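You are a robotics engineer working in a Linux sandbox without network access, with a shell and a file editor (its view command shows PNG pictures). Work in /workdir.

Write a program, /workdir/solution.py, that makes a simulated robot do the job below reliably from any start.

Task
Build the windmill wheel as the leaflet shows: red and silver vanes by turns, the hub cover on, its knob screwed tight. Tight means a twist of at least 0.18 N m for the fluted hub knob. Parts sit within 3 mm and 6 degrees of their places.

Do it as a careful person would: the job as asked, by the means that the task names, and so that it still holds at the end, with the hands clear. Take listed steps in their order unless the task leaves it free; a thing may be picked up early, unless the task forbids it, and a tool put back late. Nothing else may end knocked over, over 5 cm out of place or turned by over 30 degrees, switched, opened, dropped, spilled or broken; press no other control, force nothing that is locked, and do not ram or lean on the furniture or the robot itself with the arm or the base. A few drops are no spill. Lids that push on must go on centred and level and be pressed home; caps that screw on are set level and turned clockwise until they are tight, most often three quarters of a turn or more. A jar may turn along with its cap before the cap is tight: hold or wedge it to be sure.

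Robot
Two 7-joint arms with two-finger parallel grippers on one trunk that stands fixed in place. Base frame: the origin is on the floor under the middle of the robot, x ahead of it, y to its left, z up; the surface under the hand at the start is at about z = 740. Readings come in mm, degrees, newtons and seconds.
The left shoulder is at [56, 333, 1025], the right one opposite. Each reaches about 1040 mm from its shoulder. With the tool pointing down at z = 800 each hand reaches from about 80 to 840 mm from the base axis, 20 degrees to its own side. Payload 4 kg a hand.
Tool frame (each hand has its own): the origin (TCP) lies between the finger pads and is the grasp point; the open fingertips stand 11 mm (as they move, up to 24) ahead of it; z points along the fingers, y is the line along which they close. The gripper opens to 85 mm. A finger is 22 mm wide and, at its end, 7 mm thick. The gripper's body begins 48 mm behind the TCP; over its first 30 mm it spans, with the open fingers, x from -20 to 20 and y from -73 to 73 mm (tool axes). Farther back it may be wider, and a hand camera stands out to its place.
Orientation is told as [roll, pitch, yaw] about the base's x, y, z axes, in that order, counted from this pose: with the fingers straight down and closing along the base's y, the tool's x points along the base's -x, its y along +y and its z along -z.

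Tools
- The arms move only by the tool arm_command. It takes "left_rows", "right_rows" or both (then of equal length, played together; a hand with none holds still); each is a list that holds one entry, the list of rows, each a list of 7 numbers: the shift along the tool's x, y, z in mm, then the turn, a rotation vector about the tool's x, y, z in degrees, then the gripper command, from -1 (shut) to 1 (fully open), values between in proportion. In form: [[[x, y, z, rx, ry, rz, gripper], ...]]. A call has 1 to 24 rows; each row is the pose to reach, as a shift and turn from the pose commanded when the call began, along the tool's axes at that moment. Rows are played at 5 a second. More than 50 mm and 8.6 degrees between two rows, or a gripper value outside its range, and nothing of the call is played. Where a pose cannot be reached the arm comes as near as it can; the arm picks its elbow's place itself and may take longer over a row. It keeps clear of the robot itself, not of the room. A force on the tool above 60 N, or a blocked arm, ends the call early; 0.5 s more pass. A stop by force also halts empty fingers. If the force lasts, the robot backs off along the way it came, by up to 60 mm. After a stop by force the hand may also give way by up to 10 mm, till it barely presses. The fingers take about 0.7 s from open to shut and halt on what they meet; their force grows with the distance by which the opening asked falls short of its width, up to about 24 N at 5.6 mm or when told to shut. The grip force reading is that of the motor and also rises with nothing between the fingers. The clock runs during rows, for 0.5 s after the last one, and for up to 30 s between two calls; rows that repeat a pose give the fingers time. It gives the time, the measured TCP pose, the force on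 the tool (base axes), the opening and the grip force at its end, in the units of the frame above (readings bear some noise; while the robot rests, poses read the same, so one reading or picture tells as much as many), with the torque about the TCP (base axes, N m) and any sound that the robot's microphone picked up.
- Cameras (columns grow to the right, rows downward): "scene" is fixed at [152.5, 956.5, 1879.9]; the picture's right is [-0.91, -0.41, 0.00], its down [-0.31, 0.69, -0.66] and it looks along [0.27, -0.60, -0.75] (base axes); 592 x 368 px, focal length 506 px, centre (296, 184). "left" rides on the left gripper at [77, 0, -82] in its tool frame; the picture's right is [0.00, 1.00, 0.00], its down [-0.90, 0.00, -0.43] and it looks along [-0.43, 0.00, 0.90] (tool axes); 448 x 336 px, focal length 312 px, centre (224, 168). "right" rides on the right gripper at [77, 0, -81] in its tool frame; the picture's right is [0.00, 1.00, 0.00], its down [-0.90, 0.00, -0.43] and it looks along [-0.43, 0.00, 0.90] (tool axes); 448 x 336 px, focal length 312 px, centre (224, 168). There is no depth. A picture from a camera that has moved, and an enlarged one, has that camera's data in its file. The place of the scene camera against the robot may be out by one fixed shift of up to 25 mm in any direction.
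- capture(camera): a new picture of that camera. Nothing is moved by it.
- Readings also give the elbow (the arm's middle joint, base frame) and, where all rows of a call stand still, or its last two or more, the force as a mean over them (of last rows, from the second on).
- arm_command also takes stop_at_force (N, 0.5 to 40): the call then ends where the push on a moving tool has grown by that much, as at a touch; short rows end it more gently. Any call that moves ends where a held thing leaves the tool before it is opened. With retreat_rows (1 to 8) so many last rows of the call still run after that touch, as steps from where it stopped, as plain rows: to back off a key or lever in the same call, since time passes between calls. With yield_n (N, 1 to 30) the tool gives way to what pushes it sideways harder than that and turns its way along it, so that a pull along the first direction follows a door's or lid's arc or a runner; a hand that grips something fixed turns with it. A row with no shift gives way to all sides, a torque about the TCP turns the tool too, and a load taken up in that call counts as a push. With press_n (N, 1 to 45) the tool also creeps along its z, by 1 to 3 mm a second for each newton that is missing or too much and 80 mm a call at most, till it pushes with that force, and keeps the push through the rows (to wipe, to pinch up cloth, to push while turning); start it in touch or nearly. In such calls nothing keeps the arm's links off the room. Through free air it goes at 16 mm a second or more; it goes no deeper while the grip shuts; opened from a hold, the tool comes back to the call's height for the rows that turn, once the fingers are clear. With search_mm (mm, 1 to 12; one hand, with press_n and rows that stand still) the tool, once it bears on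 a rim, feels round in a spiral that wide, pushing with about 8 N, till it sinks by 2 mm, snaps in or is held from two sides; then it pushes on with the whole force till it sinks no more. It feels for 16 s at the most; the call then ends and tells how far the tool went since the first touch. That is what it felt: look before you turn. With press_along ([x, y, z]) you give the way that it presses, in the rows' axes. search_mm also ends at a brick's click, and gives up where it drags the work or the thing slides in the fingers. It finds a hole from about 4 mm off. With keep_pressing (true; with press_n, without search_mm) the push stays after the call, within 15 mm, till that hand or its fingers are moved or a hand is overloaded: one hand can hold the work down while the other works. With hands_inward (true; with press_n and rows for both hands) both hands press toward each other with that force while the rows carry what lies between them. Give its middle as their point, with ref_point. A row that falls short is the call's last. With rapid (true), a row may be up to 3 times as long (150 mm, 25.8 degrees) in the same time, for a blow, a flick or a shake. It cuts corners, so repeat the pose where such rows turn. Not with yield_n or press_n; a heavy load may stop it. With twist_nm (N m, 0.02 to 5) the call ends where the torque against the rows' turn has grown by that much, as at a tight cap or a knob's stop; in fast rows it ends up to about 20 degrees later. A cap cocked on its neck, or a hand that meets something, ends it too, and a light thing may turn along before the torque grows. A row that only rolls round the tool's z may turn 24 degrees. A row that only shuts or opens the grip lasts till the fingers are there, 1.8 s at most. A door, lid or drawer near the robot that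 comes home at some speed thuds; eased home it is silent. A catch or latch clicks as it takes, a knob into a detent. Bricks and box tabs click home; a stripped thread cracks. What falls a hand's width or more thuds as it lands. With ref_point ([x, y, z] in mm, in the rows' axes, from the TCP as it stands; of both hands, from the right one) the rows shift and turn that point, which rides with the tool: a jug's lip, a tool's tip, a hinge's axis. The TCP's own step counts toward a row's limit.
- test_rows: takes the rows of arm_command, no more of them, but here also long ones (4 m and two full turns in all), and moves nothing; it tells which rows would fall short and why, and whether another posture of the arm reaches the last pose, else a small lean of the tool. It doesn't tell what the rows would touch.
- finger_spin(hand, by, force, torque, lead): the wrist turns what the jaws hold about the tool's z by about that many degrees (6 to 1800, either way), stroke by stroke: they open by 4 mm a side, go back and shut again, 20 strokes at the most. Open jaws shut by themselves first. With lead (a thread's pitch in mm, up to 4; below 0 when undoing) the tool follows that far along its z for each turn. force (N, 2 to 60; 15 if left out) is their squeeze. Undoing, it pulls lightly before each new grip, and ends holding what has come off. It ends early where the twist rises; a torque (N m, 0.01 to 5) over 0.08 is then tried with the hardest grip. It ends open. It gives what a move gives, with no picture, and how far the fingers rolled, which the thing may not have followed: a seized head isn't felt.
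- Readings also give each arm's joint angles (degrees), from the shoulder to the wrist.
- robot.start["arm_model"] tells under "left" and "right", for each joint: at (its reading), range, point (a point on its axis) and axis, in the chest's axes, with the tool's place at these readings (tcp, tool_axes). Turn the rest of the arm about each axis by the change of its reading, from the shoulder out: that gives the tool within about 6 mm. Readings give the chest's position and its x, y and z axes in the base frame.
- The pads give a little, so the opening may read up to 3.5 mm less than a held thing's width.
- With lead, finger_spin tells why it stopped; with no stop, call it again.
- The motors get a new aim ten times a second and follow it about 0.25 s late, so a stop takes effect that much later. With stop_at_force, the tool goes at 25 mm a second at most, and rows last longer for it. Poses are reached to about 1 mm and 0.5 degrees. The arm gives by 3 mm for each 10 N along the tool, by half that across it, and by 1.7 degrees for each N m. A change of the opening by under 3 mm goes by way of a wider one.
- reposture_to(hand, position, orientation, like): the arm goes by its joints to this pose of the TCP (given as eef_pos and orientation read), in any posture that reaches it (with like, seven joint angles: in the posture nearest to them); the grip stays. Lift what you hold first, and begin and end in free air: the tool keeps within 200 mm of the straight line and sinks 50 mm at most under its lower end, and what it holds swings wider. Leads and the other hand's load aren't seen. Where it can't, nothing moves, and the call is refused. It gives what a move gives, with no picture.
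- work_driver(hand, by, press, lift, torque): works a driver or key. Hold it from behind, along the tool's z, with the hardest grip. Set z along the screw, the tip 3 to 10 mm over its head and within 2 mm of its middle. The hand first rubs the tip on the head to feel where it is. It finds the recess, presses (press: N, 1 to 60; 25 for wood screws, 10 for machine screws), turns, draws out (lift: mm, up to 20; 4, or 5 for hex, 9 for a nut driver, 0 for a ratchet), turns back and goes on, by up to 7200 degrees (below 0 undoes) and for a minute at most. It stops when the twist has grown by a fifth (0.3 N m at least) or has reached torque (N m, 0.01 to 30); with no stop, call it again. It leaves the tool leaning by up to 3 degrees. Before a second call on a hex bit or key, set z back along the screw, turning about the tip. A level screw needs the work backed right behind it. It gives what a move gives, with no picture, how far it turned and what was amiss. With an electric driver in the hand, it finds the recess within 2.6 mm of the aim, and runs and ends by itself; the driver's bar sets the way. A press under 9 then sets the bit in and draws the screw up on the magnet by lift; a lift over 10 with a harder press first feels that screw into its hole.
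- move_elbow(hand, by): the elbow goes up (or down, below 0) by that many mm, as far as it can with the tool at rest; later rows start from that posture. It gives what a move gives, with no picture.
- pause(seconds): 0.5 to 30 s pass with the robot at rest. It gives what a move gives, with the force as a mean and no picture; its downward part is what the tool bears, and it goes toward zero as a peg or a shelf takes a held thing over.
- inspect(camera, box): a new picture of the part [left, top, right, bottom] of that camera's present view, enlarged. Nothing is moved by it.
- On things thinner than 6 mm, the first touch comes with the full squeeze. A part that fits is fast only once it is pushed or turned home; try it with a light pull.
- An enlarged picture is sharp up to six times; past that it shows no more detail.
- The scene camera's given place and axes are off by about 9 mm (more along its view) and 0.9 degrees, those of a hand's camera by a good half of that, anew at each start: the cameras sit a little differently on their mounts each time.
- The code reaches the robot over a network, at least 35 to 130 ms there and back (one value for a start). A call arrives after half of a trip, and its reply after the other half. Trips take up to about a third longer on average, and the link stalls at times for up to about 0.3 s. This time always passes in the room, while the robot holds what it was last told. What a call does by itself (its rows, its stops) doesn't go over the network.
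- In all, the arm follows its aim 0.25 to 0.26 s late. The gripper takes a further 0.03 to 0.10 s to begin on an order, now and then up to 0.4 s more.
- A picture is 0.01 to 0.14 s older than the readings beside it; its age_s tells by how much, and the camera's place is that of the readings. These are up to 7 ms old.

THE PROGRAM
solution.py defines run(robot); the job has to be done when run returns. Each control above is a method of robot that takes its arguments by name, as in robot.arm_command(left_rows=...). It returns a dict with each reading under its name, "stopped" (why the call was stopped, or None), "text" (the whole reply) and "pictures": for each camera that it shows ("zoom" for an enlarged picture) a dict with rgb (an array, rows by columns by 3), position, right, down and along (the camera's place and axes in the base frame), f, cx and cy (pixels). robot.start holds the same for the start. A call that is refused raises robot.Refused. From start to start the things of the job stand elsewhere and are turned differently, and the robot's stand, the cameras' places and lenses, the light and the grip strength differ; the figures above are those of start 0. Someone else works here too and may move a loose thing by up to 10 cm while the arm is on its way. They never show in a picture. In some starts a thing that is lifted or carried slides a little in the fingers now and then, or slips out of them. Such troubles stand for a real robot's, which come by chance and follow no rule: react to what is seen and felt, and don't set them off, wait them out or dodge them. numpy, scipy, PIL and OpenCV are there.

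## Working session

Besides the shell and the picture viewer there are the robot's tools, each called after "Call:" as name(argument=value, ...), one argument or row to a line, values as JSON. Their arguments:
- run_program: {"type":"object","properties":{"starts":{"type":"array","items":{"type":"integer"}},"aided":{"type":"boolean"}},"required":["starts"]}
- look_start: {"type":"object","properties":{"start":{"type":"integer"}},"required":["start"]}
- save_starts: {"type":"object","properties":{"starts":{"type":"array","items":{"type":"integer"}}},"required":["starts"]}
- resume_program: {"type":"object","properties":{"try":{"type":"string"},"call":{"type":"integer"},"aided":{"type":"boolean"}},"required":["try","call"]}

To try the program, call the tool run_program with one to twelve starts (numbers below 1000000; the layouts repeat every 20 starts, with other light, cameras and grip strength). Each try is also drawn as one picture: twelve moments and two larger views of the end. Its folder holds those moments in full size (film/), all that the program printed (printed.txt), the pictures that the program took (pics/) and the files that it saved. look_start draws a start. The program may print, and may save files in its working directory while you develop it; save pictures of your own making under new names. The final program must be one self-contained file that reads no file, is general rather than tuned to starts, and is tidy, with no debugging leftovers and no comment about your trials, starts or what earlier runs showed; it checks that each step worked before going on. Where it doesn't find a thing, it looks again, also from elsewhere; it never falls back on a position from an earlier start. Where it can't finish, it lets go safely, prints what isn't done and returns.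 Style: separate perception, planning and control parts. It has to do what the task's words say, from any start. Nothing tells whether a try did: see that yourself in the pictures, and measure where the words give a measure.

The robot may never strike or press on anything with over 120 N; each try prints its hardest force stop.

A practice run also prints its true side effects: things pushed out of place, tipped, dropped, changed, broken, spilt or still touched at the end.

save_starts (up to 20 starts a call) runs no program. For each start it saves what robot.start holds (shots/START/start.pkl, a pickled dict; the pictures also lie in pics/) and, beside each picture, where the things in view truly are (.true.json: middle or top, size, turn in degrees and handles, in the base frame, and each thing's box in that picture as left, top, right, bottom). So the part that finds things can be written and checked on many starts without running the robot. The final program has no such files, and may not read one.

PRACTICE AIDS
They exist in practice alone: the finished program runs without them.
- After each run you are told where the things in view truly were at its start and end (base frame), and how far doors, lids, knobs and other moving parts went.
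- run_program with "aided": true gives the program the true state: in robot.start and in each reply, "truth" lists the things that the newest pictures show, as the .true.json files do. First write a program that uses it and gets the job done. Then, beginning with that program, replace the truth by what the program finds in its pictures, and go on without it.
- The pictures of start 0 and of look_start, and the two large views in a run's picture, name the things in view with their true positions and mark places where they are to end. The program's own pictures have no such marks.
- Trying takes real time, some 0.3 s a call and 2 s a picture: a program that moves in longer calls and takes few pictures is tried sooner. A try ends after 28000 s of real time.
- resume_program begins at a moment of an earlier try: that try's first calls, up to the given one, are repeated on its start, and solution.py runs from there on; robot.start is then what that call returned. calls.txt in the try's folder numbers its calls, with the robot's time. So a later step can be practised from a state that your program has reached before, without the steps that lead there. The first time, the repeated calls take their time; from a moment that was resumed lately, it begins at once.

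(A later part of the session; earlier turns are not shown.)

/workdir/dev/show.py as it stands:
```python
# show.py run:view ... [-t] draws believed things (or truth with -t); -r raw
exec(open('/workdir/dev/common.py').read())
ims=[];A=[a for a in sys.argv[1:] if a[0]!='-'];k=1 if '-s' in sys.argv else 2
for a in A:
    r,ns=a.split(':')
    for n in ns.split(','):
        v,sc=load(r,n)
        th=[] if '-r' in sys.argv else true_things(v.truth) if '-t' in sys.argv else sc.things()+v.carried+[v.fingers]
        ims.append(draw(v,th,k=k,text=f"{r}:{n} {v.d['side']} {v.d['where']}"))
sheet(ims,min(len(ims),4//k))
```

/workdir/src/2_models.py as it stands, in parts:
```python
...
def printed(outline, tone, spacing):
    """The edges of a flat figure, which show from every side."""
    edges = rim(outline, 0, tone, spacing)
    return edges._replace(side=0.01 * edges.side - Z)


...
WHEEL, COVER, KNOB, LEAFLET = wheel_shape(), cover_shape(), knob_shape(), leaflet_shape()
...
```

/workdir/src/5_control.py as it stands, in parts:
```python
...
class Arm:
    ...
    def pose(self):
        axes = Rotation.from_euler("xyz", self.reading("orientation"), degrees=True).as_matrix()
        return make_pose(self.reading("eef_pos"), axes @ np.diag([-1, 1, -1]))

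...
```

Call:
run_program(
  starts=[2,0,12],
  aided=true,
)

```text
start 2: the program ran to its end; ended at 1017 s after 466 calls; force stops 0; side effects: none; picture: runs/010_start2/film.png
truly, at the start (base frame, mm): windmill wheel frame middle [597.0, 33.0, 771.0], turned -176.0 degrees; silver windmill vane middle [455.0, 491.0, 754.0], turned 107.0 degrees; red windmill vane middle [545.0, 255.0, 756.0], turned 4.0 degrees; silver windmill vane middle [539.0, 339.0, 756.0], turned 4.0 degrees; red windmill vane middle [531.0, -212.0, 756.0], turned 1.0 degrees; silver windmill vane middle [562.0, 470.0, 756.0], turned -98.0 degrees; red windmill vane middle [686.0, 348.0, 756.0], turned 4.0 degrees; silver windmill vane middle [525.0, -455.0, 754.0], turned -69.0 degrees; red windmill vane middle [532.0, -296.0, 756.0], turned 1.0 degrees; windmill hub cover middle [681.0, -270.0, 754.0], turned -180.0 degrees; fluted hub knob middle [687.0, 232.0, 756.0], turned 114.0 degrees; windmill vane tray middle [617.0, 344.0, 747.0], turned -86.0 degrees; windmill parts tray middle [611.0, -294.0, 747.0], turned -89.0 degrees
truly, at the end (base frame, mm): windmill wheel frame middle [595.0, 21.0, 771.0], turned -177.0 degrees; silver windmill vane middle [506.0, 17.0, 760.0], turned -177.0 degrees; red windmill vane middle [535.0, -45.0, 760.0], turned -133.0 degrees; silver windmill vane middle [600.0, -68.0, 760.0], turned -86.0 degrees; red windmill vane middle [529.0, 82.0, 760.0], turned 138.0 degrees; silver windmill vane middle [685.0, 27.0, 760.0], turned 4.0 degrees; red windmill vane middle [662.0, -39.0, 760.0], turned -42.0 degrees; silver windmill vane middle [591.0, 111.0, 760.0], turned 93.0 degrees; red windmill vane middle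 [656.0, 88.0, 760.0], turned 48.0 degrees; windmill hub cover middle [411.0, -437.0, 754.0], turned 169.0 degrees; fluted hub knob middle [687.0, 232.0, 756.0], turned 114.0 degrees; windmill vane tray middle [617.0, 344.0, 747.0], turned -86.0 degrees; windmill parts tray middle [611.0, -294.0, 747.0], turned -89.0 degrees
  -0.4  0. ] q[ 8 42  4 93 -3 45 -3]
[452] 988s r feel_toward<take<mount_parts n9 [ 561.5 -278.4  775. ] f0 l0 w52.3 F[ 0.  -0.3  0.3] q[ 8 45  4 94 -4 41 -3]
[453] 990s r set_opening<take<mount_parts n1 [ 561.4 -278.2  775.1] f0 l0 w32.5 F[-0.2  0.7  1.1] q[ 8 45  4 94 -4 40 -2]
[454] 992s r move<rise<take n7 [ 560.8 -278.5  844. ] f0 l0 w32.5 F[-0.5 -0.4 -1.1] q[ 8 38  4 92 -3 50 -3]
[455] 994s r travel<send<line_up n9 [595.   23.3 840.8] f25 l0 w32.5 F[ 0.2  0.2 -0.3] q[33 55 -2 56  1 68 -9]
[456] view 118 right line_up<insert<mount_parts
      FIT measure_load 0.88/63 hub cover [594.4  23.1 809.9] yaw 25.1 tilt 0.2 ERR [-0.6  0.1  0.9] dyaw 0.0 true tilt 0
       find_wheel None
      WHEEL False wheel frame [594.2  21.9 740. ] yaw 2.6 tilt 0.0 ERR [-0.8  0.9  0.4] dyaw -0.4 true tilt 0 (0.17, 53)
[457] 995s r move<rise<park n2 [595.   22.6 844.6] f25 l0 w32.5 F[ 0.3 -0.4 -0.1] q[33 55 -2 56  1 69 -9]
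[458] 999s r travel<park<send n16 [ 398.8 -519.8  965.5] f-0 l0 w32.5 F[-1.  -0.2 -0.6] q[-21  16  10 104  -3  61  32]
[459] 1003s l travel<send<view_from n15 [ 574.4   54.5 1083.4] f-90 l26 w85.0 F[-0.7  1.2 -0.7] q[  2  34 -28  62  -8  77  68]
[460] view 119 left view_from<overhead_views<follow_wheel
      WHEEL True wheel frame [594.4  21.9 740. ] yaw 2.6 tilt 0.0 ERR [-0.6  0.9  0.4] dyaw -0.4 true tilt 0 (0.83, 104)
[461] 1007s l travel<park<send n15 [400.5 519.7 959.6] f-0 l0 w85.0 F[-0.1 -0.5  0.7] q[-26  16   3 104  -1  60  30]
[462] 1011s r travel<send<line_up n16 [594.4  23.4 842.6] f26 l0 w32.5 F[ 0.7 -0.7 -1.7] q[33 55 -2 56  2 69 -9]
[463] view 120 right line_up<insert<mount_parts
      FIT measure_load 0.91/62 hub cover [594.4  22.9 805.1] yaw 25.4 tilt 0.2 ERR [-0.6 -0.1  0.1] dyaw 0.0 true tilt 0
       find_wheel None
      WHEEL False wheel frame [594.4  21.9 740. ] yaw 2.6 tilt 0.0 ERR [-0.6  0.9  0.4] dyaw -0.4 true tilt 0 (0.16, 62)
[464] 1012s r move<rise<park n2 [595.4  23.  849.5] f25 l0 w32.5 F[ 0.  -0.6 -0.8] q[33 55 -2 55  1 70 -9]
[465] 1016s r travel<park<send n16 [ 425.7 -445.7  946.1] f7 l0 w0.2 F[-2.5 -4.1  0.8] q[-13  16   5 107  -2  57  26] heard: thud stopped in row 15 (right hand): the held thing left the tool; the commanded pose is now the measured one
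Setback: the hub cover has left the right hand
[466] 1017s r travel<park<withdraw n3 [ 401.2 -515.4  957.6] f0 l0 w0.2 F[ 0.4 -0.2 -0.4] q[-22  16   9 105  -3  59  32]
Not done: the hub cover; setting the knob on; screwing the knob tight; the last check
cpu 55 views 121

start 0: the program ran to its end; ended at 719 s after 408 calls; force stops 0; side effects: mill tray r on the floor; picture: runs/010_start0/film.png
truly, at the start (base frame, mm): windmill wheel frame middle [579.0, 12.0, 771.0], turned -84.0 degrees; silver windmill vane middle [562.0, 466.0, 755.0], turned 120.0 degrees; red windmill vane middle [517.0, 251.0, 756.0], turned 0.0 degrees; silver windmill vane middle [517.0, 335.0, 756.0], turned 0.0 degrees; red windmill vane middle [581.0, -204.0, 757.0], turned 156.0 degrees; silver windmill vane middle [742.0, 431.0, 756.0], turned -178.0 degrees; red windmill vane middle [664.0, 335.0, 756.0], turned 0.0 degrees; silver windmill vane middle [493.0, -433.0, 756.0], turned 61.0 degrees; red windmill vane middle [501.0, -309.0, 756.0], turned 0.0 degrees; windmill hub cover middle [733.0, -327.0, 755.0], turned 90.0 degrees; fluted hub knob middle [645.0, 187.0, 754.0], turned -113.0 degrees; windmill parts tray middle [580.0, -308.0, 747.0], turned -90.0 degrees
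truly, at the end (base frame, mm): windmill wheel frame middle [538.0, 56.0, 771.0], turned -124.0 degrees; silver windmill vane middle [488.0, -18.0, 760.0], turned -123.0 degrees; red windmill vane middle [521.0, 144.0, 760.0], turned 101.0 degrees; silver windmill vane middle [463.0, 106.0, 760.0], turned 147.0 degrees; red windmill vane middle [450.0, 40.0, 760.0], turned -169.0 degrees; windmill hub cover middle [438.0, -458.0, 15.0], turned 85.0 degrees; windmill vane tray middle [595.0, 335.0, 747.0], turned -90.0 degrees
91s r travel<send<view_from n6 [ 616.3 -144.  1014.4] f-0 l26 w85.5 F[ 0.7 -0.1 -0.1] q[-122  -35 -117   87  -36   52    9]
[391] view 136 right view_from<overhead_views<look_for
[392] 694s r travel<park<send n12 [ 400.7 -521.2  961. ] f-0 l0 w85.5 F[-1.4  0.4  0.6] q[-168  -27 -117  103  -26   66   59]
[393] 698s l travel<send<view_from n13 [ 434.1   55.2 1013.4] f-0 l25 w85.3 F[0.3 0.1 0.5] q[-92 -74 -51 104 -74  99  25]
[394] view 137 left view_from<overhead_views<look_for
      WHEEL True wheel frame [538.6  55.1 740. ] yaw 55.9 tilt 0.0 ERR [ 0.6 -0.9  0.4] dyaw -0.1 true tilt 0 (0.77, 113)
[395] 700s l travel<send<view_from n6 [ 613.9   56.2 1013.3] f-0 l26 w85.3 F[0.  0.  0.4] q[-114  -72  -63   79  -85   95   18]
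[396] view 138 left view_from<overhead_views<look_for
      WHEEL True wheel frame [538.7  55.1 740. ] yaw 55.9 tilt 0.0 ERR [ 0.7 -0.9  0.4] dyaw -0.1 true tilt 0 (0.81, 83)
[397] 703s l travel<send<view_from n8 [ 434.   255.2 1013.4] f-0 l26 w85.3 F[-0.8 -0.2  0.3] q[-109  -62  -50  121  -67   94   64]
[398] view 139 left view_from<overhead_views<look_for
      WHEEL True wheel frame [538.7  55.7 740. ] yaw 55.8 tilt 0.0 ERR [ 0.7 -0.3  0.4] dyaw -0.2 true tilt 0 (0.76, 99)
[399] 705s l travel<send<view_from n6 [ 613.4  255.8 1013.3] f0 l25 w85.3 F[-0.2  0.8 -0.7] q[-128  -65  -67   93  -82   92   47]
[400] view 140 left view_from<overhead_views<look_for
[401] 708s l travel<send<view_from n8 [ 434.4  456.9 1013.5] f0 l26 w85.3 F[1.5 0.1 0.7] q[-146  -48  -63  118  -67   91   94]
[402] view 141 left view_from<overhead_views<look_for
[403] 711s l travel<send<view_from n6 [ 614.8  455.4 1012.2] f0 l26 w85.3 F[ 0.8  0.1 -0.5] q[-154  -58  -78   91  -81   91   69]
[404] view 142 left view_from<overhead_views<look_for
[405] 714s l travel<send<view_from n7 [ 435.5  605.8 1012.8] f-0 l26 w85.3 F[-0.6 -0.9  0.9] q[-176  -37  -90  104  -64   81   99]
[406] view 143 left view_from<overhead_views<look_for
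[407] 717s l travel<send<view_from n6 [ 546.6  605.5 1012.1] f-1 l26 w85.3 F[-0.4  0.1 -0.3] q[-175  -53  -84   90  -79   93   88] left hand out of reach, approached as far as the arm can: row 4 (row 4: joint 1 at its end (1 is at the shoulder); short by 32.0 mm and 1.0 degrees)
Setback: the left hand fell short of its aim
[408] 718s l travel<park<withdraw n6 [399.3 518.9 961.7] f-0 l0 w85.3 F[-1.   1.1  0.2] q[-161  -58  -75  103  -55   96   91]
Not done: the hub cover; setting the knob on; screwing the knob tight; the last check
cpu 70 views 144

start 12: the program ran to its end; ended at 527 s after 294 calls; force stops 0; side effects: none; picture: runs/010_start12/film.png
truly, at the start (base frame, mm): windmill wheel frame middle [720.0, -82.0, 771.0], turned -93.0 degrees; silver windmill vane middle [601.0, 404.0, 752.0], turned 144.0 degrees; red windmill vane middle [617.0, 138.0, 756.0], turned -6.0 degrees; silver windmill vane middle [606.0, 256.0, 756.0], turned 97.0 degrees; red windmill vane middle [535.0, -247.0, 752.0], turned 84.0 degrees; silver windmill vane middle [780.0, 289.0, 756.0], turned -6.0 degrees; red windmill vane middle [771.0, 206.0, 756.0], turned -6.0 degrees; silver windmill vane middle [610.0, -470.0, 756.0], turned -7.0 degrees; red windmill vane middle [620.0, -387.0, 756.0], turned -7.0 degrees; windmill hub cover middle [745.0, -443.0, 754.0], turned -6.0 degrees; fluted hub knob middle [757.0, 132.0, 756.0], turned -76.0 degrees; windmill vane tray middle [703.0, 213.0, 747.0], turned -96.0 degrees; windmill parts tray middle [697.0, -396.0, 747.0], turned -97.0 degrees
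truly, at the end (base frame, mm): windmill wheel frame middle [720.0, -85.0, 771.0], turned -92.0 degrees; silver windmill vane middle [601.0, 404.0, 752.0], turned 144.0 degrees; red windmill vane middle [617.0, 138.0, 756.0], turned -6.0 degrees; silver windmill vane middle [560.0, -37.0, 752.0], turned 90.0 degrees; red windmill vane middle [535.0, -247.0, 752.0], turned 84.0 degrees; silver windmill vane middle [810.0, -89.0, 760.0], turned -2.0 degrees; red windmill vane middle [771.0, 206.0, 756.0], turned -6.0 degrees; silver windmill vane middle [716.0, -175.0, 760.0], turned -92.0 degrees; red windmill vane middle [620.0, -387.0, 756.0], turned -7.0 degrees; windmill hub cover middle [745.0, -443.0, 754.0], turned -6.0 degrees; fluted hub knob middle [757.0, 132.0, 756.0], turned -76.0 degrees; windmill parts tray middle [697.0, -396.0, 747.0], turned -97.0 degrees
.3 0.  0.4] dyaw -0.3 true tilt 0 (0.86, 93)
[282] 502s r move<insert<mount_parts n2 [758.6 -85.9 853.8] f-2 l11 w14.0 F[ 0.  -0.1  0.6] q[ 20  63  -5  38   9  69 -26]
[283] 504s r feel_toward<insert<mount_parts n12 [760.5 -84.6 812.7] f-2 l12 w14.0 F[-0.9 -0.3  1.1] q[ 20  65  -4  40   9  64 -26] stopped in row 11 (right hand): the force on the tool changed by as much as was asked; the commanded pose now lies on the row's line, as far along as 
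[284] 506s r move<rise<send n5 [760.4 -85.6 854.5] f-2 l12 w14.0 F[-0.3  0.1  1. ] q[ 20  63  -4  37   9  69 -26]
[285] 507s r travel<send<line_up n2 [757.6 -86.1 854.5] f-2 l12 w14.0 F[ 0.2  0.6 -0.5] q[ 20  63  -4  39   9  68 -26]
[286] view 55 right line_up<insert<mount_parts
      FIT measure_load 0.83/63 silver vane [765.5 -86.9 813.5] yaw -2.2 tilt 4.2 ERR [ 0.1 -0.7 -0.6] dyaw -0.2 true tilt 3
      WHEEL True wheel frame [720.1 -85.3 740. ] yaw -2.3 tilt 0.0 ERR [ 0.1 -0.3  0.4] dyaw -0.3 true tilt 0 (0.85, 94)
[287] 508s r move<insert<mount_parts n2 [755.5 -86.6 854. ] f-3 l16 w14.0 F[0.3 0.6 0.1] q[ 21  59  -3  48  10  59 -29]
[288] 511s r feel_toward<insert<mount_parts n12 [754.8 -86.7 812.5] f-3 l16 w14.0 F[0.5 0.7 0.4] q[ 21  61  -2  51  10  54 -30] stopped in row 11 (right hand): the force on the tool changed by as much as was asked; the commanded pose now lies on the row's line, as far along as 
Setback: the silver vane does not go home
[289] 513s r move<rise<lay_down n5 [754.  -85.6 851.2] f-3 l16 w14.0 F[-0.3 -0.5 -0.6] q[ 21  59  -2  49  10  59 -29]
[290] 517s r travel<send<lay_down n14 [560.8 -91.2 853.7] f90 l16 w14.0 F[ 0.  -0.4 -0.2] q[ -5  47 -39  86  17  49  57]
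[291] 521s r feel_toward<set_down<lay_down n17 [560.2 -91.5 780.7] f90 l16 w14.0 F[-0.1 -0.1  1.5] q[ -3  54 -35  89  20  39  56] stopped in row 17 (right hand): the force on the tool changed by as much as was asked; the commanded pose now lies on the row's line, as far along as 
[292] 522s r set_opening<let_go<set_down n1 [560.1 -91.6 780.6] f90 l16 w20.2 F[ 0.   0.3 -0.3] q[ -3  54 -35  89  20  40  56]
[293] 524s r move<rise<free_hands n6 [559.9 -90.6 840.9] f90 l16 w20.2 F[-0.1 -0.5  0.9] q[ -4  48 -38  87  18  47  56]
[294] 527s r travel<park<withdraw n15 [ 400.5 -522.7  959.4] f0 l0 w20.2 F[-0.1  0.7  0.2] q[-39  17 -12 103   4  60  26]
Not done: silver vane 2; silver vane 3; silver vane 4; red vane 1; red vane 2; red vane 3; red vane 4; the hub cover; setting the knob on; screwing the knob tight; the last check
cpu 25 views 56
```

```bash
cd /workdir; cat > dev/brief.sh <<'EOF'
#!/bin/bash
# brief.sh run_dir : the telling lines of a log
grep -E "Setback|FIT|TWIST|WHEEL False|stopped|heard|Not done|built|Error|Trace|cpu|out of reach" $1/printed.txt | sed -E 's/the force on the tool changed.*/FORCE/; s/; the commanded pose.*//; s/<mount_parts//; s/ +/ /g' | cut -c1-${2:-170}
EOF
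chmod +x dev/brief.sh; dev/brief.sh runs/010_start12 | head -50
```

```text
 FIT track_part 0.85/113 silver vane [ 566. -465.3 743.7] yaw -6.6 tilt 0.3 ERR [-0.4 -0.4 0. ] dyaw 0.4 true tilt 0
 FIT measure_load 0.80/54 silver vane [ 715.7 -125.7 816. ] yaw -92.5 tilt 0.3 ERR [-0.3 0.4 0. ] dyaw -0.5 true tilt 0
[46] 101s r feel_toward<insert n6 [ 718.7 -130.1 787.8] f-92 l10 w14.1 F[-1.8 -0.9 0.6] q[ 11 64 -3 47 -8 66 -102] stopped in row 5 (right hand): FORCE
[47] 105s r press<insert n10 [ 718.2 -132.6 782. ] f-92 l10 w14.1 F[-1.8 0. -0.1] q[ 11 64 -3 48 -8 65 -102] the right tool went since the first touch: [-0.8, -2.7, -5.8]
 FIT check_seat 0.87/107 silver vane [ 718.6 -130.7 747.8] yaw -92.4 tilt 0.9 ERR [0.6 0.5 0.2] dyaw -0.4 true tilt 0
 FIT track_part 0.85/113 silver vane [734.7 293.1 741. ] yaw -5.7 tilt 2.2 ERR [-1.9 0. -1.5] dyaw 0.3 true tilt 0
 FIT measure_load 0.72/70 silver vane [769. -88.7 813.4] yaw -0.6 tilt 0.7 ERR [ 0. -0.2 -3.9] dyaw 0.4 true tilt 6
 FIT check_seat 0.94/97 silver vane [764.5 -85.9 744. ] yaw -2.3 tilt 2.7 ERR [-2.1 0.9 -2.5] dyaw -0.3 true tilt 0
Setback: the silver vane does not sit right
 FIT track_part 0.87/113 silver vane [612.6 212.4 740.7] yaw 96.9 tilt 2.8 ERR [ 1.1 -0.6 -1.3] dyaw -0.1 true tilt 0
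 FIT measure_load 0.83/67 silver vane [762.5 -86.1 811.9] yaw -2.7 tilt 1.5 ERR [-0.3 -0.3 -1. ] dyaw 0.3 true tilt 3
[78] 162s r feel_toward<insert n12 [756.7 -85.9 809. ] f-2 l21 w14.1 F[-0.2 -0.2 0.6] q[ 20 59 -8 60 24 44 -39] stopped in row 11 (right hand): FORCE
 FIT measure_load 0.87/70 silver vane [764.8 -87.5 812.6] yaw -2.8 tilt 3.9 ERR [ 0.4 -0.7 -1.1] dyaw 0.2 true tilt 6
[83] 168s r feel_toward<insert n12 [754.2 -86. 808.8] f-2 l26 w14.1 F[0.2 0.1 1. ] q[ 22 56 -4 66 26 36 -44] stopped in row 12 (right hand): FORCE
 FIT measure_load 0.88/69 silver vane [766.2 -87. 812.1] yaw -2.4 tilt 0.3 ERR [-0.1 0.2 -1.5] dyaw -0.4 true tilt 2
[88] 175s r feel_toward<insert n12 [755.8 -85.5 808.9] f-2 l25 w14.1 F[ 0.1 -0.1 0.4] q[ 22 57 -4 65 24 37 -43] stopped in row 12 (right hand): FORCE
Setback: the silver vane does not go home
[91] 185s r feel_toward<set_down<lay_down n17 [561.2 -89. 778.4] f90 l25 w14.1 F[ 0.2 0.3 -0.3] q[-15 61 -50 92 31 36 53] stopped in row 17 (right hand): FORCE
 FIT track_part 0.92/107 silver vane [561.4 -77.7 737.9] yaw 90.1 tilt 1.7 ERR [-0.3 0.2 -1.7] dyaw 0.1 true tilt 0
 FIT measure_load 0.83/60 silver vane [764.7 -86.4 814.6] yaw -2.1 tilt 2.2 ERR [-0. 0.1 -0.9] dyaw -0.1 true tilt 3
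[103] 204s r feel_toward<insert n12 [758.8 -86.2 811.2] f-2 l13 w14.0 F[ 0.6 -0.5 1.1] q[ 17 65 -15 44 22 62 -33] stopped in row 12 (right hand): FORCE
 FIT measure_load 0.80/62 silver vane [766. -86. 813.1] yaw -2.4 tilt 0.6 ERR [ 0. 0.1 -1.1] dyaw -0.4 true tilt 0
[108] 210s r feel_toward<insert n12 [757.4 -86.8 811.3] f-2 l14 w14.0 F[ 0.5 -0.4 1. ] q[ 17 64 -14 45 21 60 -33] stopped in row 11 (right hand): FORCE
 FIT measure_load 0.86/62 silver vane [764.4 -87.4 814.2] yaw -1.9 tilt 1.4 ERR [-0.4 0.1 -1.7] dyaw 0.1 true tilt 1
[113] 217s r feel_toward<insert n12 [758.1 -87.6 811.3] f-2 l15 w14.0 F[ 1.1 -0.4 1.7] q[ 18 63 -13 48 22 57 -34] stopped in row 11 (right hand): FORCE
Setback: the silver vane does not go home
[116] 226s r feel_toward<set_down<lay_down n17 [557.9 -87.8 779.4] f90 l15 w14.0 F[-0.5 0. 0.6] q[ -6 56 -43 89 32 42 46] stopped in row 17 (right hand): FORCE
 FIT track_part 0.91/113 silver vane [558.1 -78.9 738.2] yaw 90.2 tilt 2.1 ERR [ 0.4 -0.1 -1.3] dyaw 0.2 true tilt 0
 FIT measure_load 0.82/61 silver vane [765.5 -87.7 815.3] yaw -2.5 tilt 1.9 ERR [-0.2 -0.6 -0.9] dyaw -0.5 true tilt 2
[128] 246s r feel_toward<insert n13 [758.4 -87.3 811.6] f-2 l13 w13.9 F[ 0.9 -0.2 0. ] q[ 17 65 -13 43 19 62 -32] stopped in row 12 (right hand): FORCE
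 FIT measure_load 0.83/62 silver vane [764.8 -87.1 813.2] yaw -2.2 tilt 2.0 ERR [ 0.1 0.2 -1.1] dyaw -0.2 true tilt 1
[133] 252s r feel_toward<insert n12 [758.9 -85.4 811.6] f-2 l14 w13.9 F[-0.1 0.4 0. ] q[ 18 64 -12 46 19 60 -32] stopped in row 11 (right hand): FORCE
 FIT measure_load 0.86/62 silver vane [765.9 -87.5 813.9] yaw -2.3 tilt 0.9 ERR [-0. -0.3 -1.6] dyaw 0.7 true tilt 1
[138] 259s r feel_toward<insert n12 [755.9 -86.7 811.5] f-2 l15 w13.9 F[-0.1 0.3 1.1] q[ 18 63 -11 48 20 57 -33] stopped in row 11 (right hand): FORCE
Setback: the silver vane does not go home
[141] 268s r feel_toward<set_down<lay_down n16 [559.1 -87. 779.7] f90 l15 w13.9 F[ 0.5 -0.2 -0.2] q[ -5 56 -41 89 30 41 48] stopped in row 16 (right hand): FORCE
 FIT track_part 0.92/107 silver vane [559.2 -78.3 738.6] yaw 89.9 tilt 1.6 ERR [-0.4 -0.4 -1.3] dyaw -0.1 true tilt 0
 FIT measure_load 0.86/61 silver vane [764.9 -86. 812.4] yaw -2.9 tilt 0.4 ERR [-0.2 -0.2 -1.7] dyaw 0.1 true tilt 2
[153] 287s r feel_toward<insert n12 [759.6 -87.5 813.6] f-2 l11 w14.0 F[0.2 0.7 1.3] q[ 17 66 -12 39 17 66 -29] stopped in row 11 (right hand): FORCE
 FIT measure_load 0.87/61 silver vane [766.3 -86.9 812.7] yaw -2.2 tilt 0.6 ERR [-0.8 -0.5 -1.5] dyaw -0.2 true tilt 2
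[158] 294s r feel_toward<insert n12 [759.9 -85.1 813.9] f-2 l11 w14.0 F[ 0. -0.3 0.4] q[ 18 66 -12 40 17 65 -29] stopped in row 11 (right hand): FORCE
 FIT measure_load 0.86/62 silver vane [765.3 -87. 812.5] yaw -2.1 tilt 0.4 ERR [-0.8 0.4 -2.5] dyaw -0.1 true tilt 2
[163] 301s r feel_toward<insert n12 [759.5 -86.9 813.6] f-2 l12 w14.0 F[0. 0. 1.1] q[ 17 65 -11 41 16 64 -29] stopped in row 11 (right hand): FORCE
Setback: the silver vane does not go home
[166] 310s r feel_toward<set_down<lay_down n17 [561.4 -88.9 781.9] f90 l12 w14.0 F[ 0.8 -0.3 -0.5] q[ -1 55 -38 86 28 45 48] stopped in row 17 (right hand): FORCE
 FIT track_part 0.90/113 silver vane [561.4 -81.4 738.2] yaw 89.9 tilt 1.4 ERR [ 0.7 0.5 -1.7] dyaw -0.1 true tilt 0
 FIT measure_load 0.86/62 silver vane [765.5 -85.4 814.7] yaw -1.9 tilt 0.7 ERR [-0.5 0.1 -1.6] dyaw 0.1 true tilt 1
[178] 330s r feel_toward<insert n12 [760.8 -85.6 812.8] f-3 l11 w13.8 F[-0.8 -0.2 0. ] q[ 18 67 -11 38 16 67 -29] stopped in row 11 (right hand): FORCE
 FIT measure_load 0.84/62 silver vane [765.2 -87.9 812.7] yaw -2.4 tilt 3.9 ERR [-0.2 -0.7 -1.1] dyaw 0.6 true tilt 3
[183] 336s r feel_toward<insert n12 [757.7 -87.1 812. ] f-2 l15 w13.8 F[ 0.3 -0.2 1. ] q[ 18 63 -9 48 17 57 -32] stopped in row 11 (right hand): FORCE
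```

View /workdir/runs/010_start12/film.png

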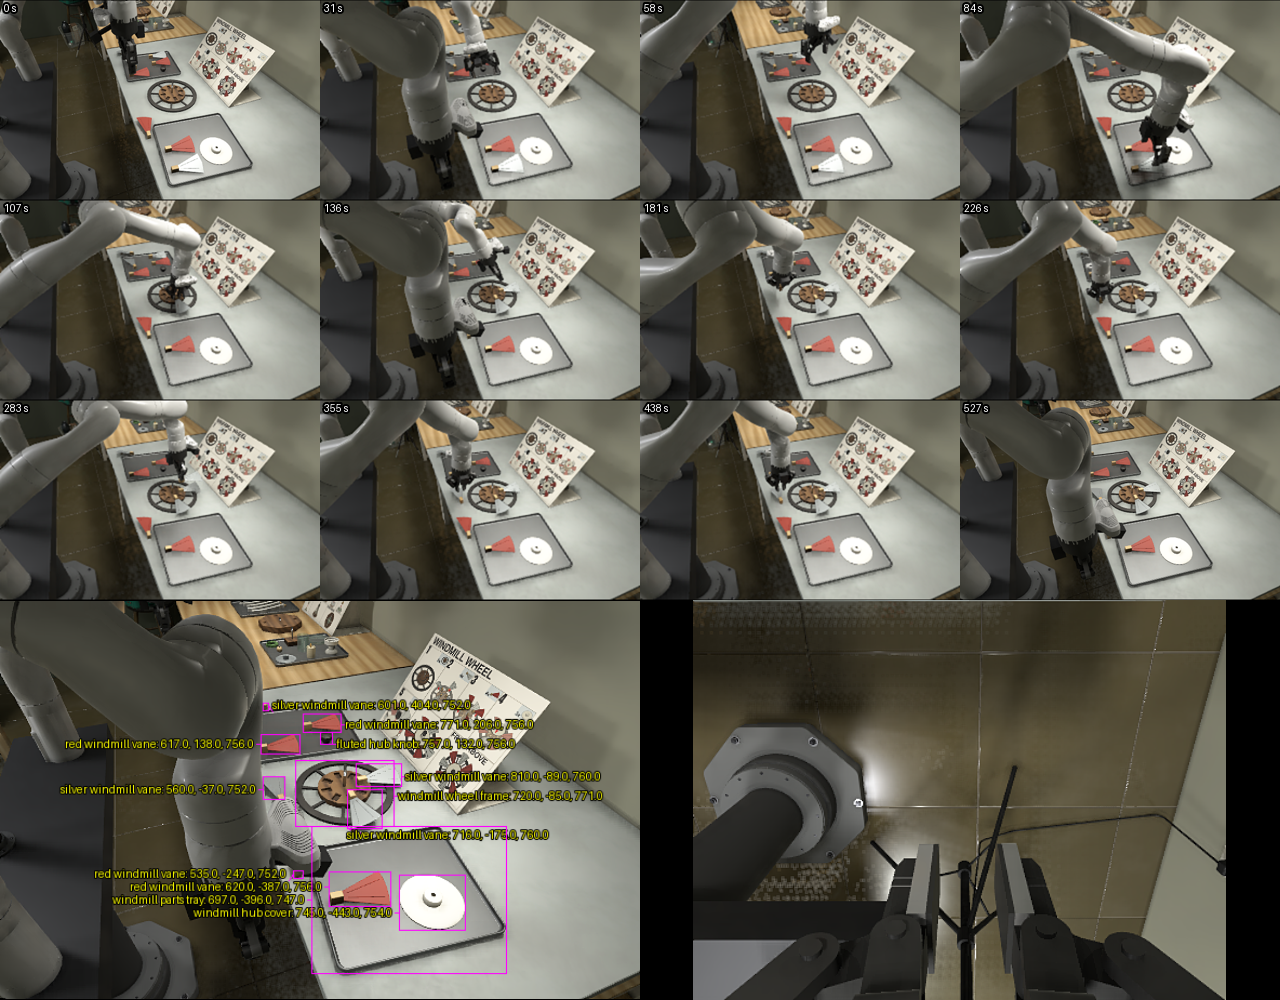

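```bash
cd /workdir && sed -i "s|^def rundir.*|def rundir(r):\n    a=str(r).split('.');return glob.glob(f'/workdir/runs/{int(a[0]):03d}_start'+(a[1] if len(a)>1 else '*'))[0]|" dev/common.py && for s in 2 0; do dev/brief.sh runs/010_start$s | head -48; done
```

```text
 FIT track_part 0.91/107 silver vane [566.2 513.4 739.4] yaw -97.8 tilt 5.4 ERR [-0.8 0.7 -1.5] dyaw 0.2 true tilt 6
 FIT measure_load 0.81/50 silver vane [640.1 36. 817.6] yaw 3.9 tilt 1.2 ERR [-1.9 1.1 -0.9] dyaw -0.1 true tilt 1
[67] 128s l feel_toward<insert n6 [639.6 35.1 791.2] f4 l1 w14.2 F[ 0.6 -0.7 0.1] q[ 30 60 6 56 -4 64 -29] stopped in row 5 (left hand): FORCE
 FIT check_seat 0.88/102 silver vane [642.8 31.5 747.4] yaw 3.0 tilt 0.6 ERR [-1.3 0.9 -0.7] dyaw 0.0 true tilt 0
 FIT track_part 0.88/107 silver vane [ 509.5 -413. 743.7] yaw -68.8 tilt 3.4 ERR [ 0.6 0.4 -0.8] dyaw 0.2 true tilt 4
 FIT measure_load 0.74/53 silver vane [596.8 75.3 814.3] yaw 92.8 tilt 0.0 ERR [-0.4 -0.9 -1.5] dyaw -0.2 true tilt 1
[93] 191s r feel_toward<insert n6 [597. 74.1 789.2] f94 l0 w13.8 F[-0.8 -1.3 0. ] q[ 27 68 -31 46 30 73 44] stopped in row 5 (right hand): FORCE
[94] 195s r press<insert n10 [596.4 72.4 782.9] f94 l1 w13.8 F[ 0.1 -0.2 1.1] q[ 26 67 -31 47 30 71 44] the right tool went since the first touch: [-0.8, -2.2, -6.1] stop
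 FIT check_seat 0.85/107 silver vane [596.1 72.2 747.1] yaw 93.7 tilt 0.8 ERR [ 0.4 -1. -0.8] dyaw -0.3 true tilt 0
 FIT track_part 0.94/107 silver vane [466.7 447.5 743.2] yaw 106.8 tilt 3.8 ERR [-1.1 -0.8 -1.4] dyaw -0.2 true tilt 4
 FIT measure_load 0.70/51 silver vane [553.1 24.9 813.9] yaw -176.3 tilt 2.8 ERR [-0.3 0.2 -0.1] dyaw -0.3 true tilt 3
[111] 230s l feel_toward<insert n6 [556.2 25.5 784.2] f-176 l3 w13.9 F[-0.1 0.7 0.5] q[ 10 63 -47 70 43 67 119] stopped in row 6 (left hand): FORCE
 FIT check_seat 0.89/107 silver vane [552. 25.5 747.3] yaw -176.5 tilt 0.9 ERR [-0.8 0. -0.4] dyaw -0.5 true tilt 0
 FIT track_part 0.89/107 silver vane [493. 337.1 743.1] yaw 3.7 tilt 2.2 ERR [-2.1 1.4 -0.8] dyaw -0.3 true tilt 0
Setback: the silver vane has left the left hand
 FIT track_part 0.87/107 silver vane [476.8 309.7 752.4] yaw 26.7 tilt 6.4 ERR [-1. 0.9 -0.3] dyaw -0.3 true tilt 7
 FIT measure_load 0.81/48 silver vane [600.4 -16.9 812.8] yaw -86.9 tilt 0.9 ERR [-1.4 1.2 -0.4] dyaw 0.1 true tilt 1
[135] 275s l feel_toward<insert n6 [601.8 -15. 788.5] f-86 l1 w14.0 F[ 0.3 -0.2 0.3] q[ 22 62 -25 57 23 66 42] stopped in row 5 (left hand): FORCE
 FIT check_seat 0.92/99 silver vane [602.8 -20.4 746.8] yaw -86.8 tilt 0.0 ERR [-0.7 0.8 -1. ] dyaw 0.2 true tilt 0
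 FIT track_part 0.93/107 red vane [499.5 252.6 743.7] yaw 4.0 tilt 0.7 ERR [-1.8 0.6 0.4] dyaw -0.0 true tilt 0
 FIT measure_load 0.75/58 red vane [568.5 -8.8 814. ] yaw -131.6 tilt 0.9 ERR [-0.8 1.5 0.2] dyaw -0.6 true tilt 1
[151] 319s l feel_toward<insert n6 [571.7 -9.5 790.3] f-132 l1 w13.8 F[1.2 2. 0.9] q[ 19 61 -34 64 33 64 78] stopped in row 5 (left hand): FORCE
[152] 324s l press<insert n10 [566.6 -10. 784.1] f-132 l1 w13.8 F[-0.4 0.2 0.8] q[ 19 61 -34 65 33 64 78] the left tool went since the first touch: [-4.5, -0.2, -6.1] sto
 FIT check_seat 0.91/93 red vane [564. -10.9 747.7] yaw -131.9 tilt 1.0 ERR [-1.2 0.6 0.6] dyaw 0.1 true tilt 0
 FIT track_part 0.85/113 red vane [ 486.9 -211.7 743.2] yaw 0.7 tilt 2.6 ERR [-0.4 0.4 0.1] dyaw -0.3 true tilt 0
 FIT measure_load 0.84/52 red vane [559.7 54.5 813. ] yaw 137.2 tilt 0.5 ERR [ 0.5 -0.8 1.5] dyaw 0.2 true tilt 2
[168] 355s r feel_toward<insert n6 [563.4 52.6 789.8] f138 l1 w14.1 F[-0.4 -0.8 0.6] q[ 23 64 -38 59 37 68 80] stopped in row 5 (right hand): FORCE
[169] 357s r press<insert n10 [563.8 53.2 784.4] f138 l1 w14.1 F[-0.9 -0.2 1. ] q[ 22 64 -38 59 36 68 81] the right tool went since the first touch: [0.7, 0.4, -5.6] stop
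 FIT check_seat 0.89/107 red vane [563.3 53.7 747.9] yaw 137.8 tilt 0.4 ERR [ 0.8 -0.9 0.4] dyaw -0.2 true tilt 0
 FIT track_part 0.93/107 red vane [640.6 346. 743.6] yaw 3.9 tilt 0.8 ERR [-0.7 0. 0.3] dyaw -0.1 true tilt 0
 FIT measure_load 0.85/48 red vane [631.6 -8.6 814.4] yaw -42.7 tilt 3.2 ERR [-0.7 0.3 1.2] dyaw 0.3 true tilt 4
[185] 386s l feel_toward<insert n6 [628.2 -6.4 786.1] f-42 l4 w14.1 F[ 1. -0.9 0.6] q[ 25 60 -12 58 11 60 6] stopped in row 6 (left hand): FORCE
 FIT check_seat 0.92/107 red vane [629.5 -7.9 747.8] yaw -42.6 tilt 0.9 ERR [-1.4 0.5 0.6] dyaw 0.4 true tilt 0
 FIT track_part 0.89/113 red vane [ 488.3 -296.3 743. ] yaw 1.2 tilt 0.9 ERR [ 0.2 0.8 -0.7] dyaw 0.2 true tilt 0
 FIT measure_load 0.86/50 red vane [627.8 56. 811.3] yaw 47.2 tilt 0.9 ERR [-0.5 0.2 0.2] dyaw 0.2 true tilt 1
[201] 413s r feel_toward<insert n6 [628.2 56.5 787.7] f47 l1 w14.1 F[-0.9 -0.3 -0.6] q[ 30 69 -16 37 15 76 7] stopped in row 5 (right hand): FORCE
 FIT check_seat 0.88/88 red vane [626.2 55.3 747.7] yaw 47.7 tilt 0.6 ERR [-0.3 -0.3 0.3] dyaw -0.3 true tilt 0
 FIT track_part 0.91/92 hub cover [ 681.1 -269.9 744.1] yaw 15.7 tilt 0.3 ERR [0.1 0.2 0.1] dyaw 0.0 true tilt 0
Setback: the fingers shut to 0 mm at the hub cover
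 FIT track_part 0.94/91 hub cover [ 598. -232.6 744.3] yaw 19.8 tilt 0.5 ERR [-0. 0.5 0.3] dyaw 0.0 true tilt 0
 FIT measure_load 0.89/63 hub cover [591.5 21.9 812.8] yaw 25.2 tilt 0.6 ERR [-0.6 -0.2 0.8] dyaw 0.0 true tilt 1
 WHEEL False wheel frame [595.2 21.4 740. ] yaw 2.6 tilt 0.0 ERR [0.2 0.4 0.4] dyaw -0.4 true tilt 0 (0.8, 31)
 FIT measure_load 0.88/63 hub cover [596.6 22.3 813.2] yaw 25.1 tilt 0.3 ERR [-0.4 0.3 0.2] dyaw 0.0 true tilt 0
 WHEEL False wheel frame [594.2 21.9 740. ] yaw 2.6 tilt 0.0 ERR [-0.8 0.9 0.4] dyaw -0.4 true tilt 0 (0.16, 52)
 FIT measure_load 0.88/63 hub cover [595.6 24.8 819.9] yaw 25.1 tilt 0.5 ERR [-0.5 -0.3 0.9] dyaw 0.0 true tilt 1
 WHEEL False wheel frame [594.5 21.8 740. ] yaw 2.6 tilt 0.0 ERR [-0.5 0.8 0.4] dyaw -0.4 true tilt 0 (0.14, 56)
 FIT measure_load 0.87/64 hub cover [594.2 21.9 810.4] yaw 25.0 tilt 0.3 ERR [ 0.2 -0.1 0.4] dyaw 0.0 true tilt 0
 WHEEL False wheel frame [594.2 21.7 740. ] yaw 2.6 tilt 0.0 ERR [-0.8 0.7 0.4] dyaw -0.4 true tilt 0 (0.19, 53)
 FIT track_part 0.89/107 silver vane [586.8 426.4 743. ] yaw 119.8 tilt 7.0 ERR [ 1.5 -1.7 -2.3] dyaw -0.2 true tilt 7
 FIT measure_load 0.83/55 silver vane [622.8 16.5 812.3] yaw 6.1 tilt 0.3 ERR [-2.5 -0.9 -2.6] dyaw 0.1 true tilt 0
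[43] 96s l feel_toward<insert n6 [621.6 15.9 790.6] f7 l0 w13.9 F[-0.6 -0.2 0.5] q[ 22 60 -17 57 17 64 -45] stopped in row 5 (left hand): FORCE
[44] 101s l press<insert n10 [620.1 16.9 784.4] f6 l0 w13.9 F[-1. -0.3 0. ] q[ 22 61 -17 58 16 63 -44] the left tool went since the first touch: [-1.8, 1.2, -6.5] stopped
 FIT check_seat 0.88/107 silver vane [623.1 16.8 747.1] yaw 6.3 tilt 1.1 ERR [-1.2 -0.6 -0.9] dyaw 0.3 true tilt 0
 FIT track_part 0.87/113 silver vane [ 472.1 -468.9 740.3] yaw 61.0 tilt 7.0 ERR [-0.7 1. 1.7] dyaw -0.0 true tilt 6
 FIT measure_load 0.84/57 silver vane [575.5 56.5 813.8] yaw 96.1 tilt 1.9 ERR [-0.1 0.6 -0.5] dyaw 0.1 true tilt 4
 FIT check_seat 0.88/107 silver vane [573.4 57.7 746.6] yaw 96.6 tilt 0.6 ERR [-0.5 -0.6 -1.4] dyaw 0.6 true tilt 0
 FIT track_part 0.81/113 silver vane [785.6 431.8 739.6] yaw -178.5 tilt 6.0 ERR [ 0.9 -1. -0.6] dyaw -0.5 true tilt 6
 FIT measure_load 0.82/54 silver vane [533.3 6.5 813.7] yaw -172.9 tilt 2.0 ERR [ 2.2 -1. -0.6] dyaw 0.1 true tilt 2
[79] 172s l feel_toward<insert n6 [525.8 6.7 788.1] f-174 l22 w13.9 F[ 0. -0.9 1.2] q[ 20 52 -38 98 73 48 75] stopped in row 6 (left hand): FORCE
 FIT check_seat 0.87/107 silver vane [532.3 5.4 748.4] yaw -174.5 tilt 1.5 ERR [ 0.7 -1.5 1.1] dyaw -0.5 true tilt 0
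 FIT track_part 0.82/113 silver vane [471.5 334.8 742.4] yaw 0.2 tilt 1.9 ERR [-1.4 -0.4 -1.9] dyaw 0.2 true tilt 0
 FIT measure_load 0.82/56 silver vane [583.5 -35.6 812.6] yaw -83.5 tilt 1.4 ERR [ 0.4 1.1 -2.1] dyaw 0.5 true tilt 1
[95] 199s l feel_toward<insert n6 [583.3 -31.7 789.1] f-84 l1 w14.1 F[-0.4 1.1 0.5] q[ 22 63 -33 58 33 68 31] stopped in row 6 (left hand): FORCE
 FIT check_seat 0.89/107 silver vane [583.3 -33. 746.7] yaw -83.1 tilt 0.6 ERR [ 0.4 0.4 -1. ] dyaw -0.1 true tilt 0
 FIT track_part 0.95/107 red vane [ 621.4 -219.6 744.7] yaw 156.7 tilt 5.1 ERR [-0.1 0.7 0.7] dyaw 0.7 true tilt 5
 FIT measure_load 0.89/53 red vane [541.8 39.9 813.2] yaw 141.5 tilt 0.3 ERR [-0.5 0.2 0.5] dyaw 0.5 true tilt 1
[111] 229s r feel_toward<insert n6 [539.7 43.9 792.2] f141 l10 w13.8 F[-0.5 -0.2 1.4] q[ 35 55 -17 71 29 58 81] stopped in row 4 (right hand): FORCE
 FIT check_seat 0.90/107 red vane [543.5 39.6 748.4] yaw 140.8 tilt 0.6 ERR [-0.5 0.3 1.1] dyaw -0.2 true tilt 0
 FIT track_part 0.94/107 red vane [ 457.2 -308.4 743.5] yaw 0.4 tilt 0.6 ERR [-0. 0.9 0.2] dyaw 0.4 true tilt 0
 FIT measure_load 0.89/57 red vane [608. 46.9 811.5] yaw 50.9 tilt 0.2 ERR [-1.3 -1. -0.4] dyaw -0.1 true tilt 1
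[127] 273s r feel_toward<insert n6 [607.7 44.8 789.3] f51 l0 w14.2 F[0.5 0.2 0.9] q[34 63 -2 50 2 68 16] stopped in row 5 (right hand): FORCE
[128] 276s r press<insert n10 [606.4 44.5 783.5] f51 l0 w14.2 F[0.3 0.1 0. ] q[34 62 -2 51 2 66 16] the right tool went since the first touch: [-1.1, -0.5, -5.9] stopped 
 FIT check_seat 0.91/107 red vane [607.8 46.1 747.9] yaw 51.3 tilt 0.7 ERR [0.2 0.3 0.6] dyaw 0.3 true tilt 0
 FIT track_part 0.92/107 red vane [472.6 250.4 742.8] yaw 0.2 tilt 0.6 ERR [-0.7 -0.5 -0.5] dyaw 0.2 true tilt 0
 FIT measure_load 0.82/56 red vane [613.2 -18.8 813.2] yaw -38.9 tilt 0.3 ERR [-0.6 -0.4 -0.8] dyaw 0.1 true tilt 1
[144] 304s l feel_toward<insert n6 [613.7 -18.2 788.3] f-39 l0 w14.1 F[-0.5 0.9 0.7] q[ 23 63 -24 53 23 67 -4] stopped in row 5 (left hand): FORCE
[145] 306s l press<insert n10 [613.7 -18. 782.6] f-39 l0 w14.1 F[0.4 0.6 0.7] q[ 23 64 -23 53 23 67 -5] the left tool went since the first touch: [-1.0, 0.7, -6.1] stoppe
 FIT check_seat 0.91/107 red vane [615. -19.6 747.3] yaw -38.7 tilt 0.7 ERR [0.1 0. 0. ] dyaw 0.3 true tilt 0
 FIT track_part 0.89/113 red vane [619.6 333.8 742.3] yaw 0.2 tilt 1.0 ERR [-0.8 -1.1 -0.8] dyaw 0.2 true tilt 0
 FIT measure_load 0.85/56 red vane [552.7 -27.9 811.3] yaw -128.0 tilt 0.7 ERR [ 0.7 -0.6 -0.8] dyaw 0.0 true tilt 1
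[160] 331s l feel_toward<insert n6 [551.6 -24.4 787.1] f-129 l0 w13.9 F[-0.2 1. -0.2] q[ 17 62 -43 68 42 65 68] stopped in row 5 (left hand): FORCE
 FIT check_seat 0.89/107 red vane [551.6 -26.8 747.6] yaw -129.6 tilt 1.0 ERR [ 0.6 -0.4 0.4] dyaw 0.4 true tilt 0
 FIT track_part 0.95/91 hub cover [ 732.9 -326.6 745.2] yaw -2.6 tilt 0.2 ERR [-0.1 0.4 0.2] dyaw 0.0 true tilt 0
 FIT measure_load 0.88/64 hub cover [579.5 9. 810.7] yaw 28.6 tilt 13.2 ERR [-0.4 -0.2 0.4] dyaw 0.0 true tilt 13
 WHEEL False wheel frame [580. 9. 740.] yaw 6.2 tilt 0.0 ERR [ 42. -47. 0.4] dyaw -4.8 true tilt 0 (0.12, 65)
[175] 362s r travel<park<send n16 [ 419.6 -462.6 951.5] f6 l0 w0.2 F[-1.1 -1.6 -0.2] q[ -8 16 15 106 -5 58 31] heard: thud stopped in row 15 (right hand): the held thing 
Setback: the hub cover has left the right hand
[176] 365s r travel<send<view_from n14 [ 421. -492.5 1012.1] f90 l25 w85.5 F[ 0. -0.4 -0.3] q[-41 24 -2 87 -18 85 133] heard: thud
Setback: a hub cover is not to be found
Setback: a hub cover is not to be found
Setback: a hub cover is not to be found
Setback: a hub cover is not to be found
[307] 562s l travel<send<view_from n6 [ 554.3 606. 1012.4] f-1 l25 w85.3 F[-0.2 0.1 -0.3] q[-175 -53 -86 88 -78 92 86] left hand out of reach, approached as far as the ar
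Setback: the left hand fell short of its aim
[332] 600s l travel<send<view_from n6 [ 554. 605. 1012.3] f-1 l25 w85.3 F[-0.1 -0.3 -1. ] q[-175 -50 -90 88 -75 89 85] left hand out of reach, approached as far as the ar
Setback: the left hand fell short of its aim
```

```bash
cd /workdir && grep -A1 "view .*line_up" runs/010_start2/printed.txt | grep -B1 cover | head -8 | cut -c1-100;  grep -A1 "view .*line_up" runs/010_start0/printed.txt | grep -B1 cover | head -3 | cut -c1-100; grep "view" runs/010_start12/printed.txt | grep -v travel | sed -n 14,22p; python dev/show.py 10.2:118,120 10.12:17,18
```

```text
[222] view 58 right line_up<insert<mount_parts
      FIT measure_load 0.89/63 hub cover [591.5  21.9 812.8] yaw 25.2 tilt 0.6 ERR [-0.6 -0.2  0.8] 
--
[228] view 60 right line_up<insert<mount_parts
      FIT measure_load 0.88/63 hub cover [596.6  22.3 813.2] yaw 25.1 tilt 0.3 ERR [-0.4  0.3  0.2] 
--
[234] view 62 right line_up<insert<mount_parts
      FIT measure_load 0.88/63 hub cover [595.6  24.8 819.9] yaw 25.1 tilt 0.5 ERR [-0.5 -0.3  0.9] 
[173] view 38 right line_up<insert<mount_parts
      FIT measure_load 0.88/64 hub cover [579.5   9.  810.7] yaw 28.6 tilt 13.2 ERR [-0.4 -0.2  0.4]
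[34] view 13 left view_from<overhead_views<survey
[37] view 14 right view_from<close_view<approach
[43] view 15 right line_up<insert<mount_parts
[51] view 16 right view_from<close_view<check_seat
[54] view 17 left view_from<close_view<approach
[60] view 18 left line_up<insert<mount_parts
[67] view 19 left view_from<close_view<check_seat
[70] view 20 right view_from<close_view<approach
[76] view 21 right line_up<insert<mount_parts
```

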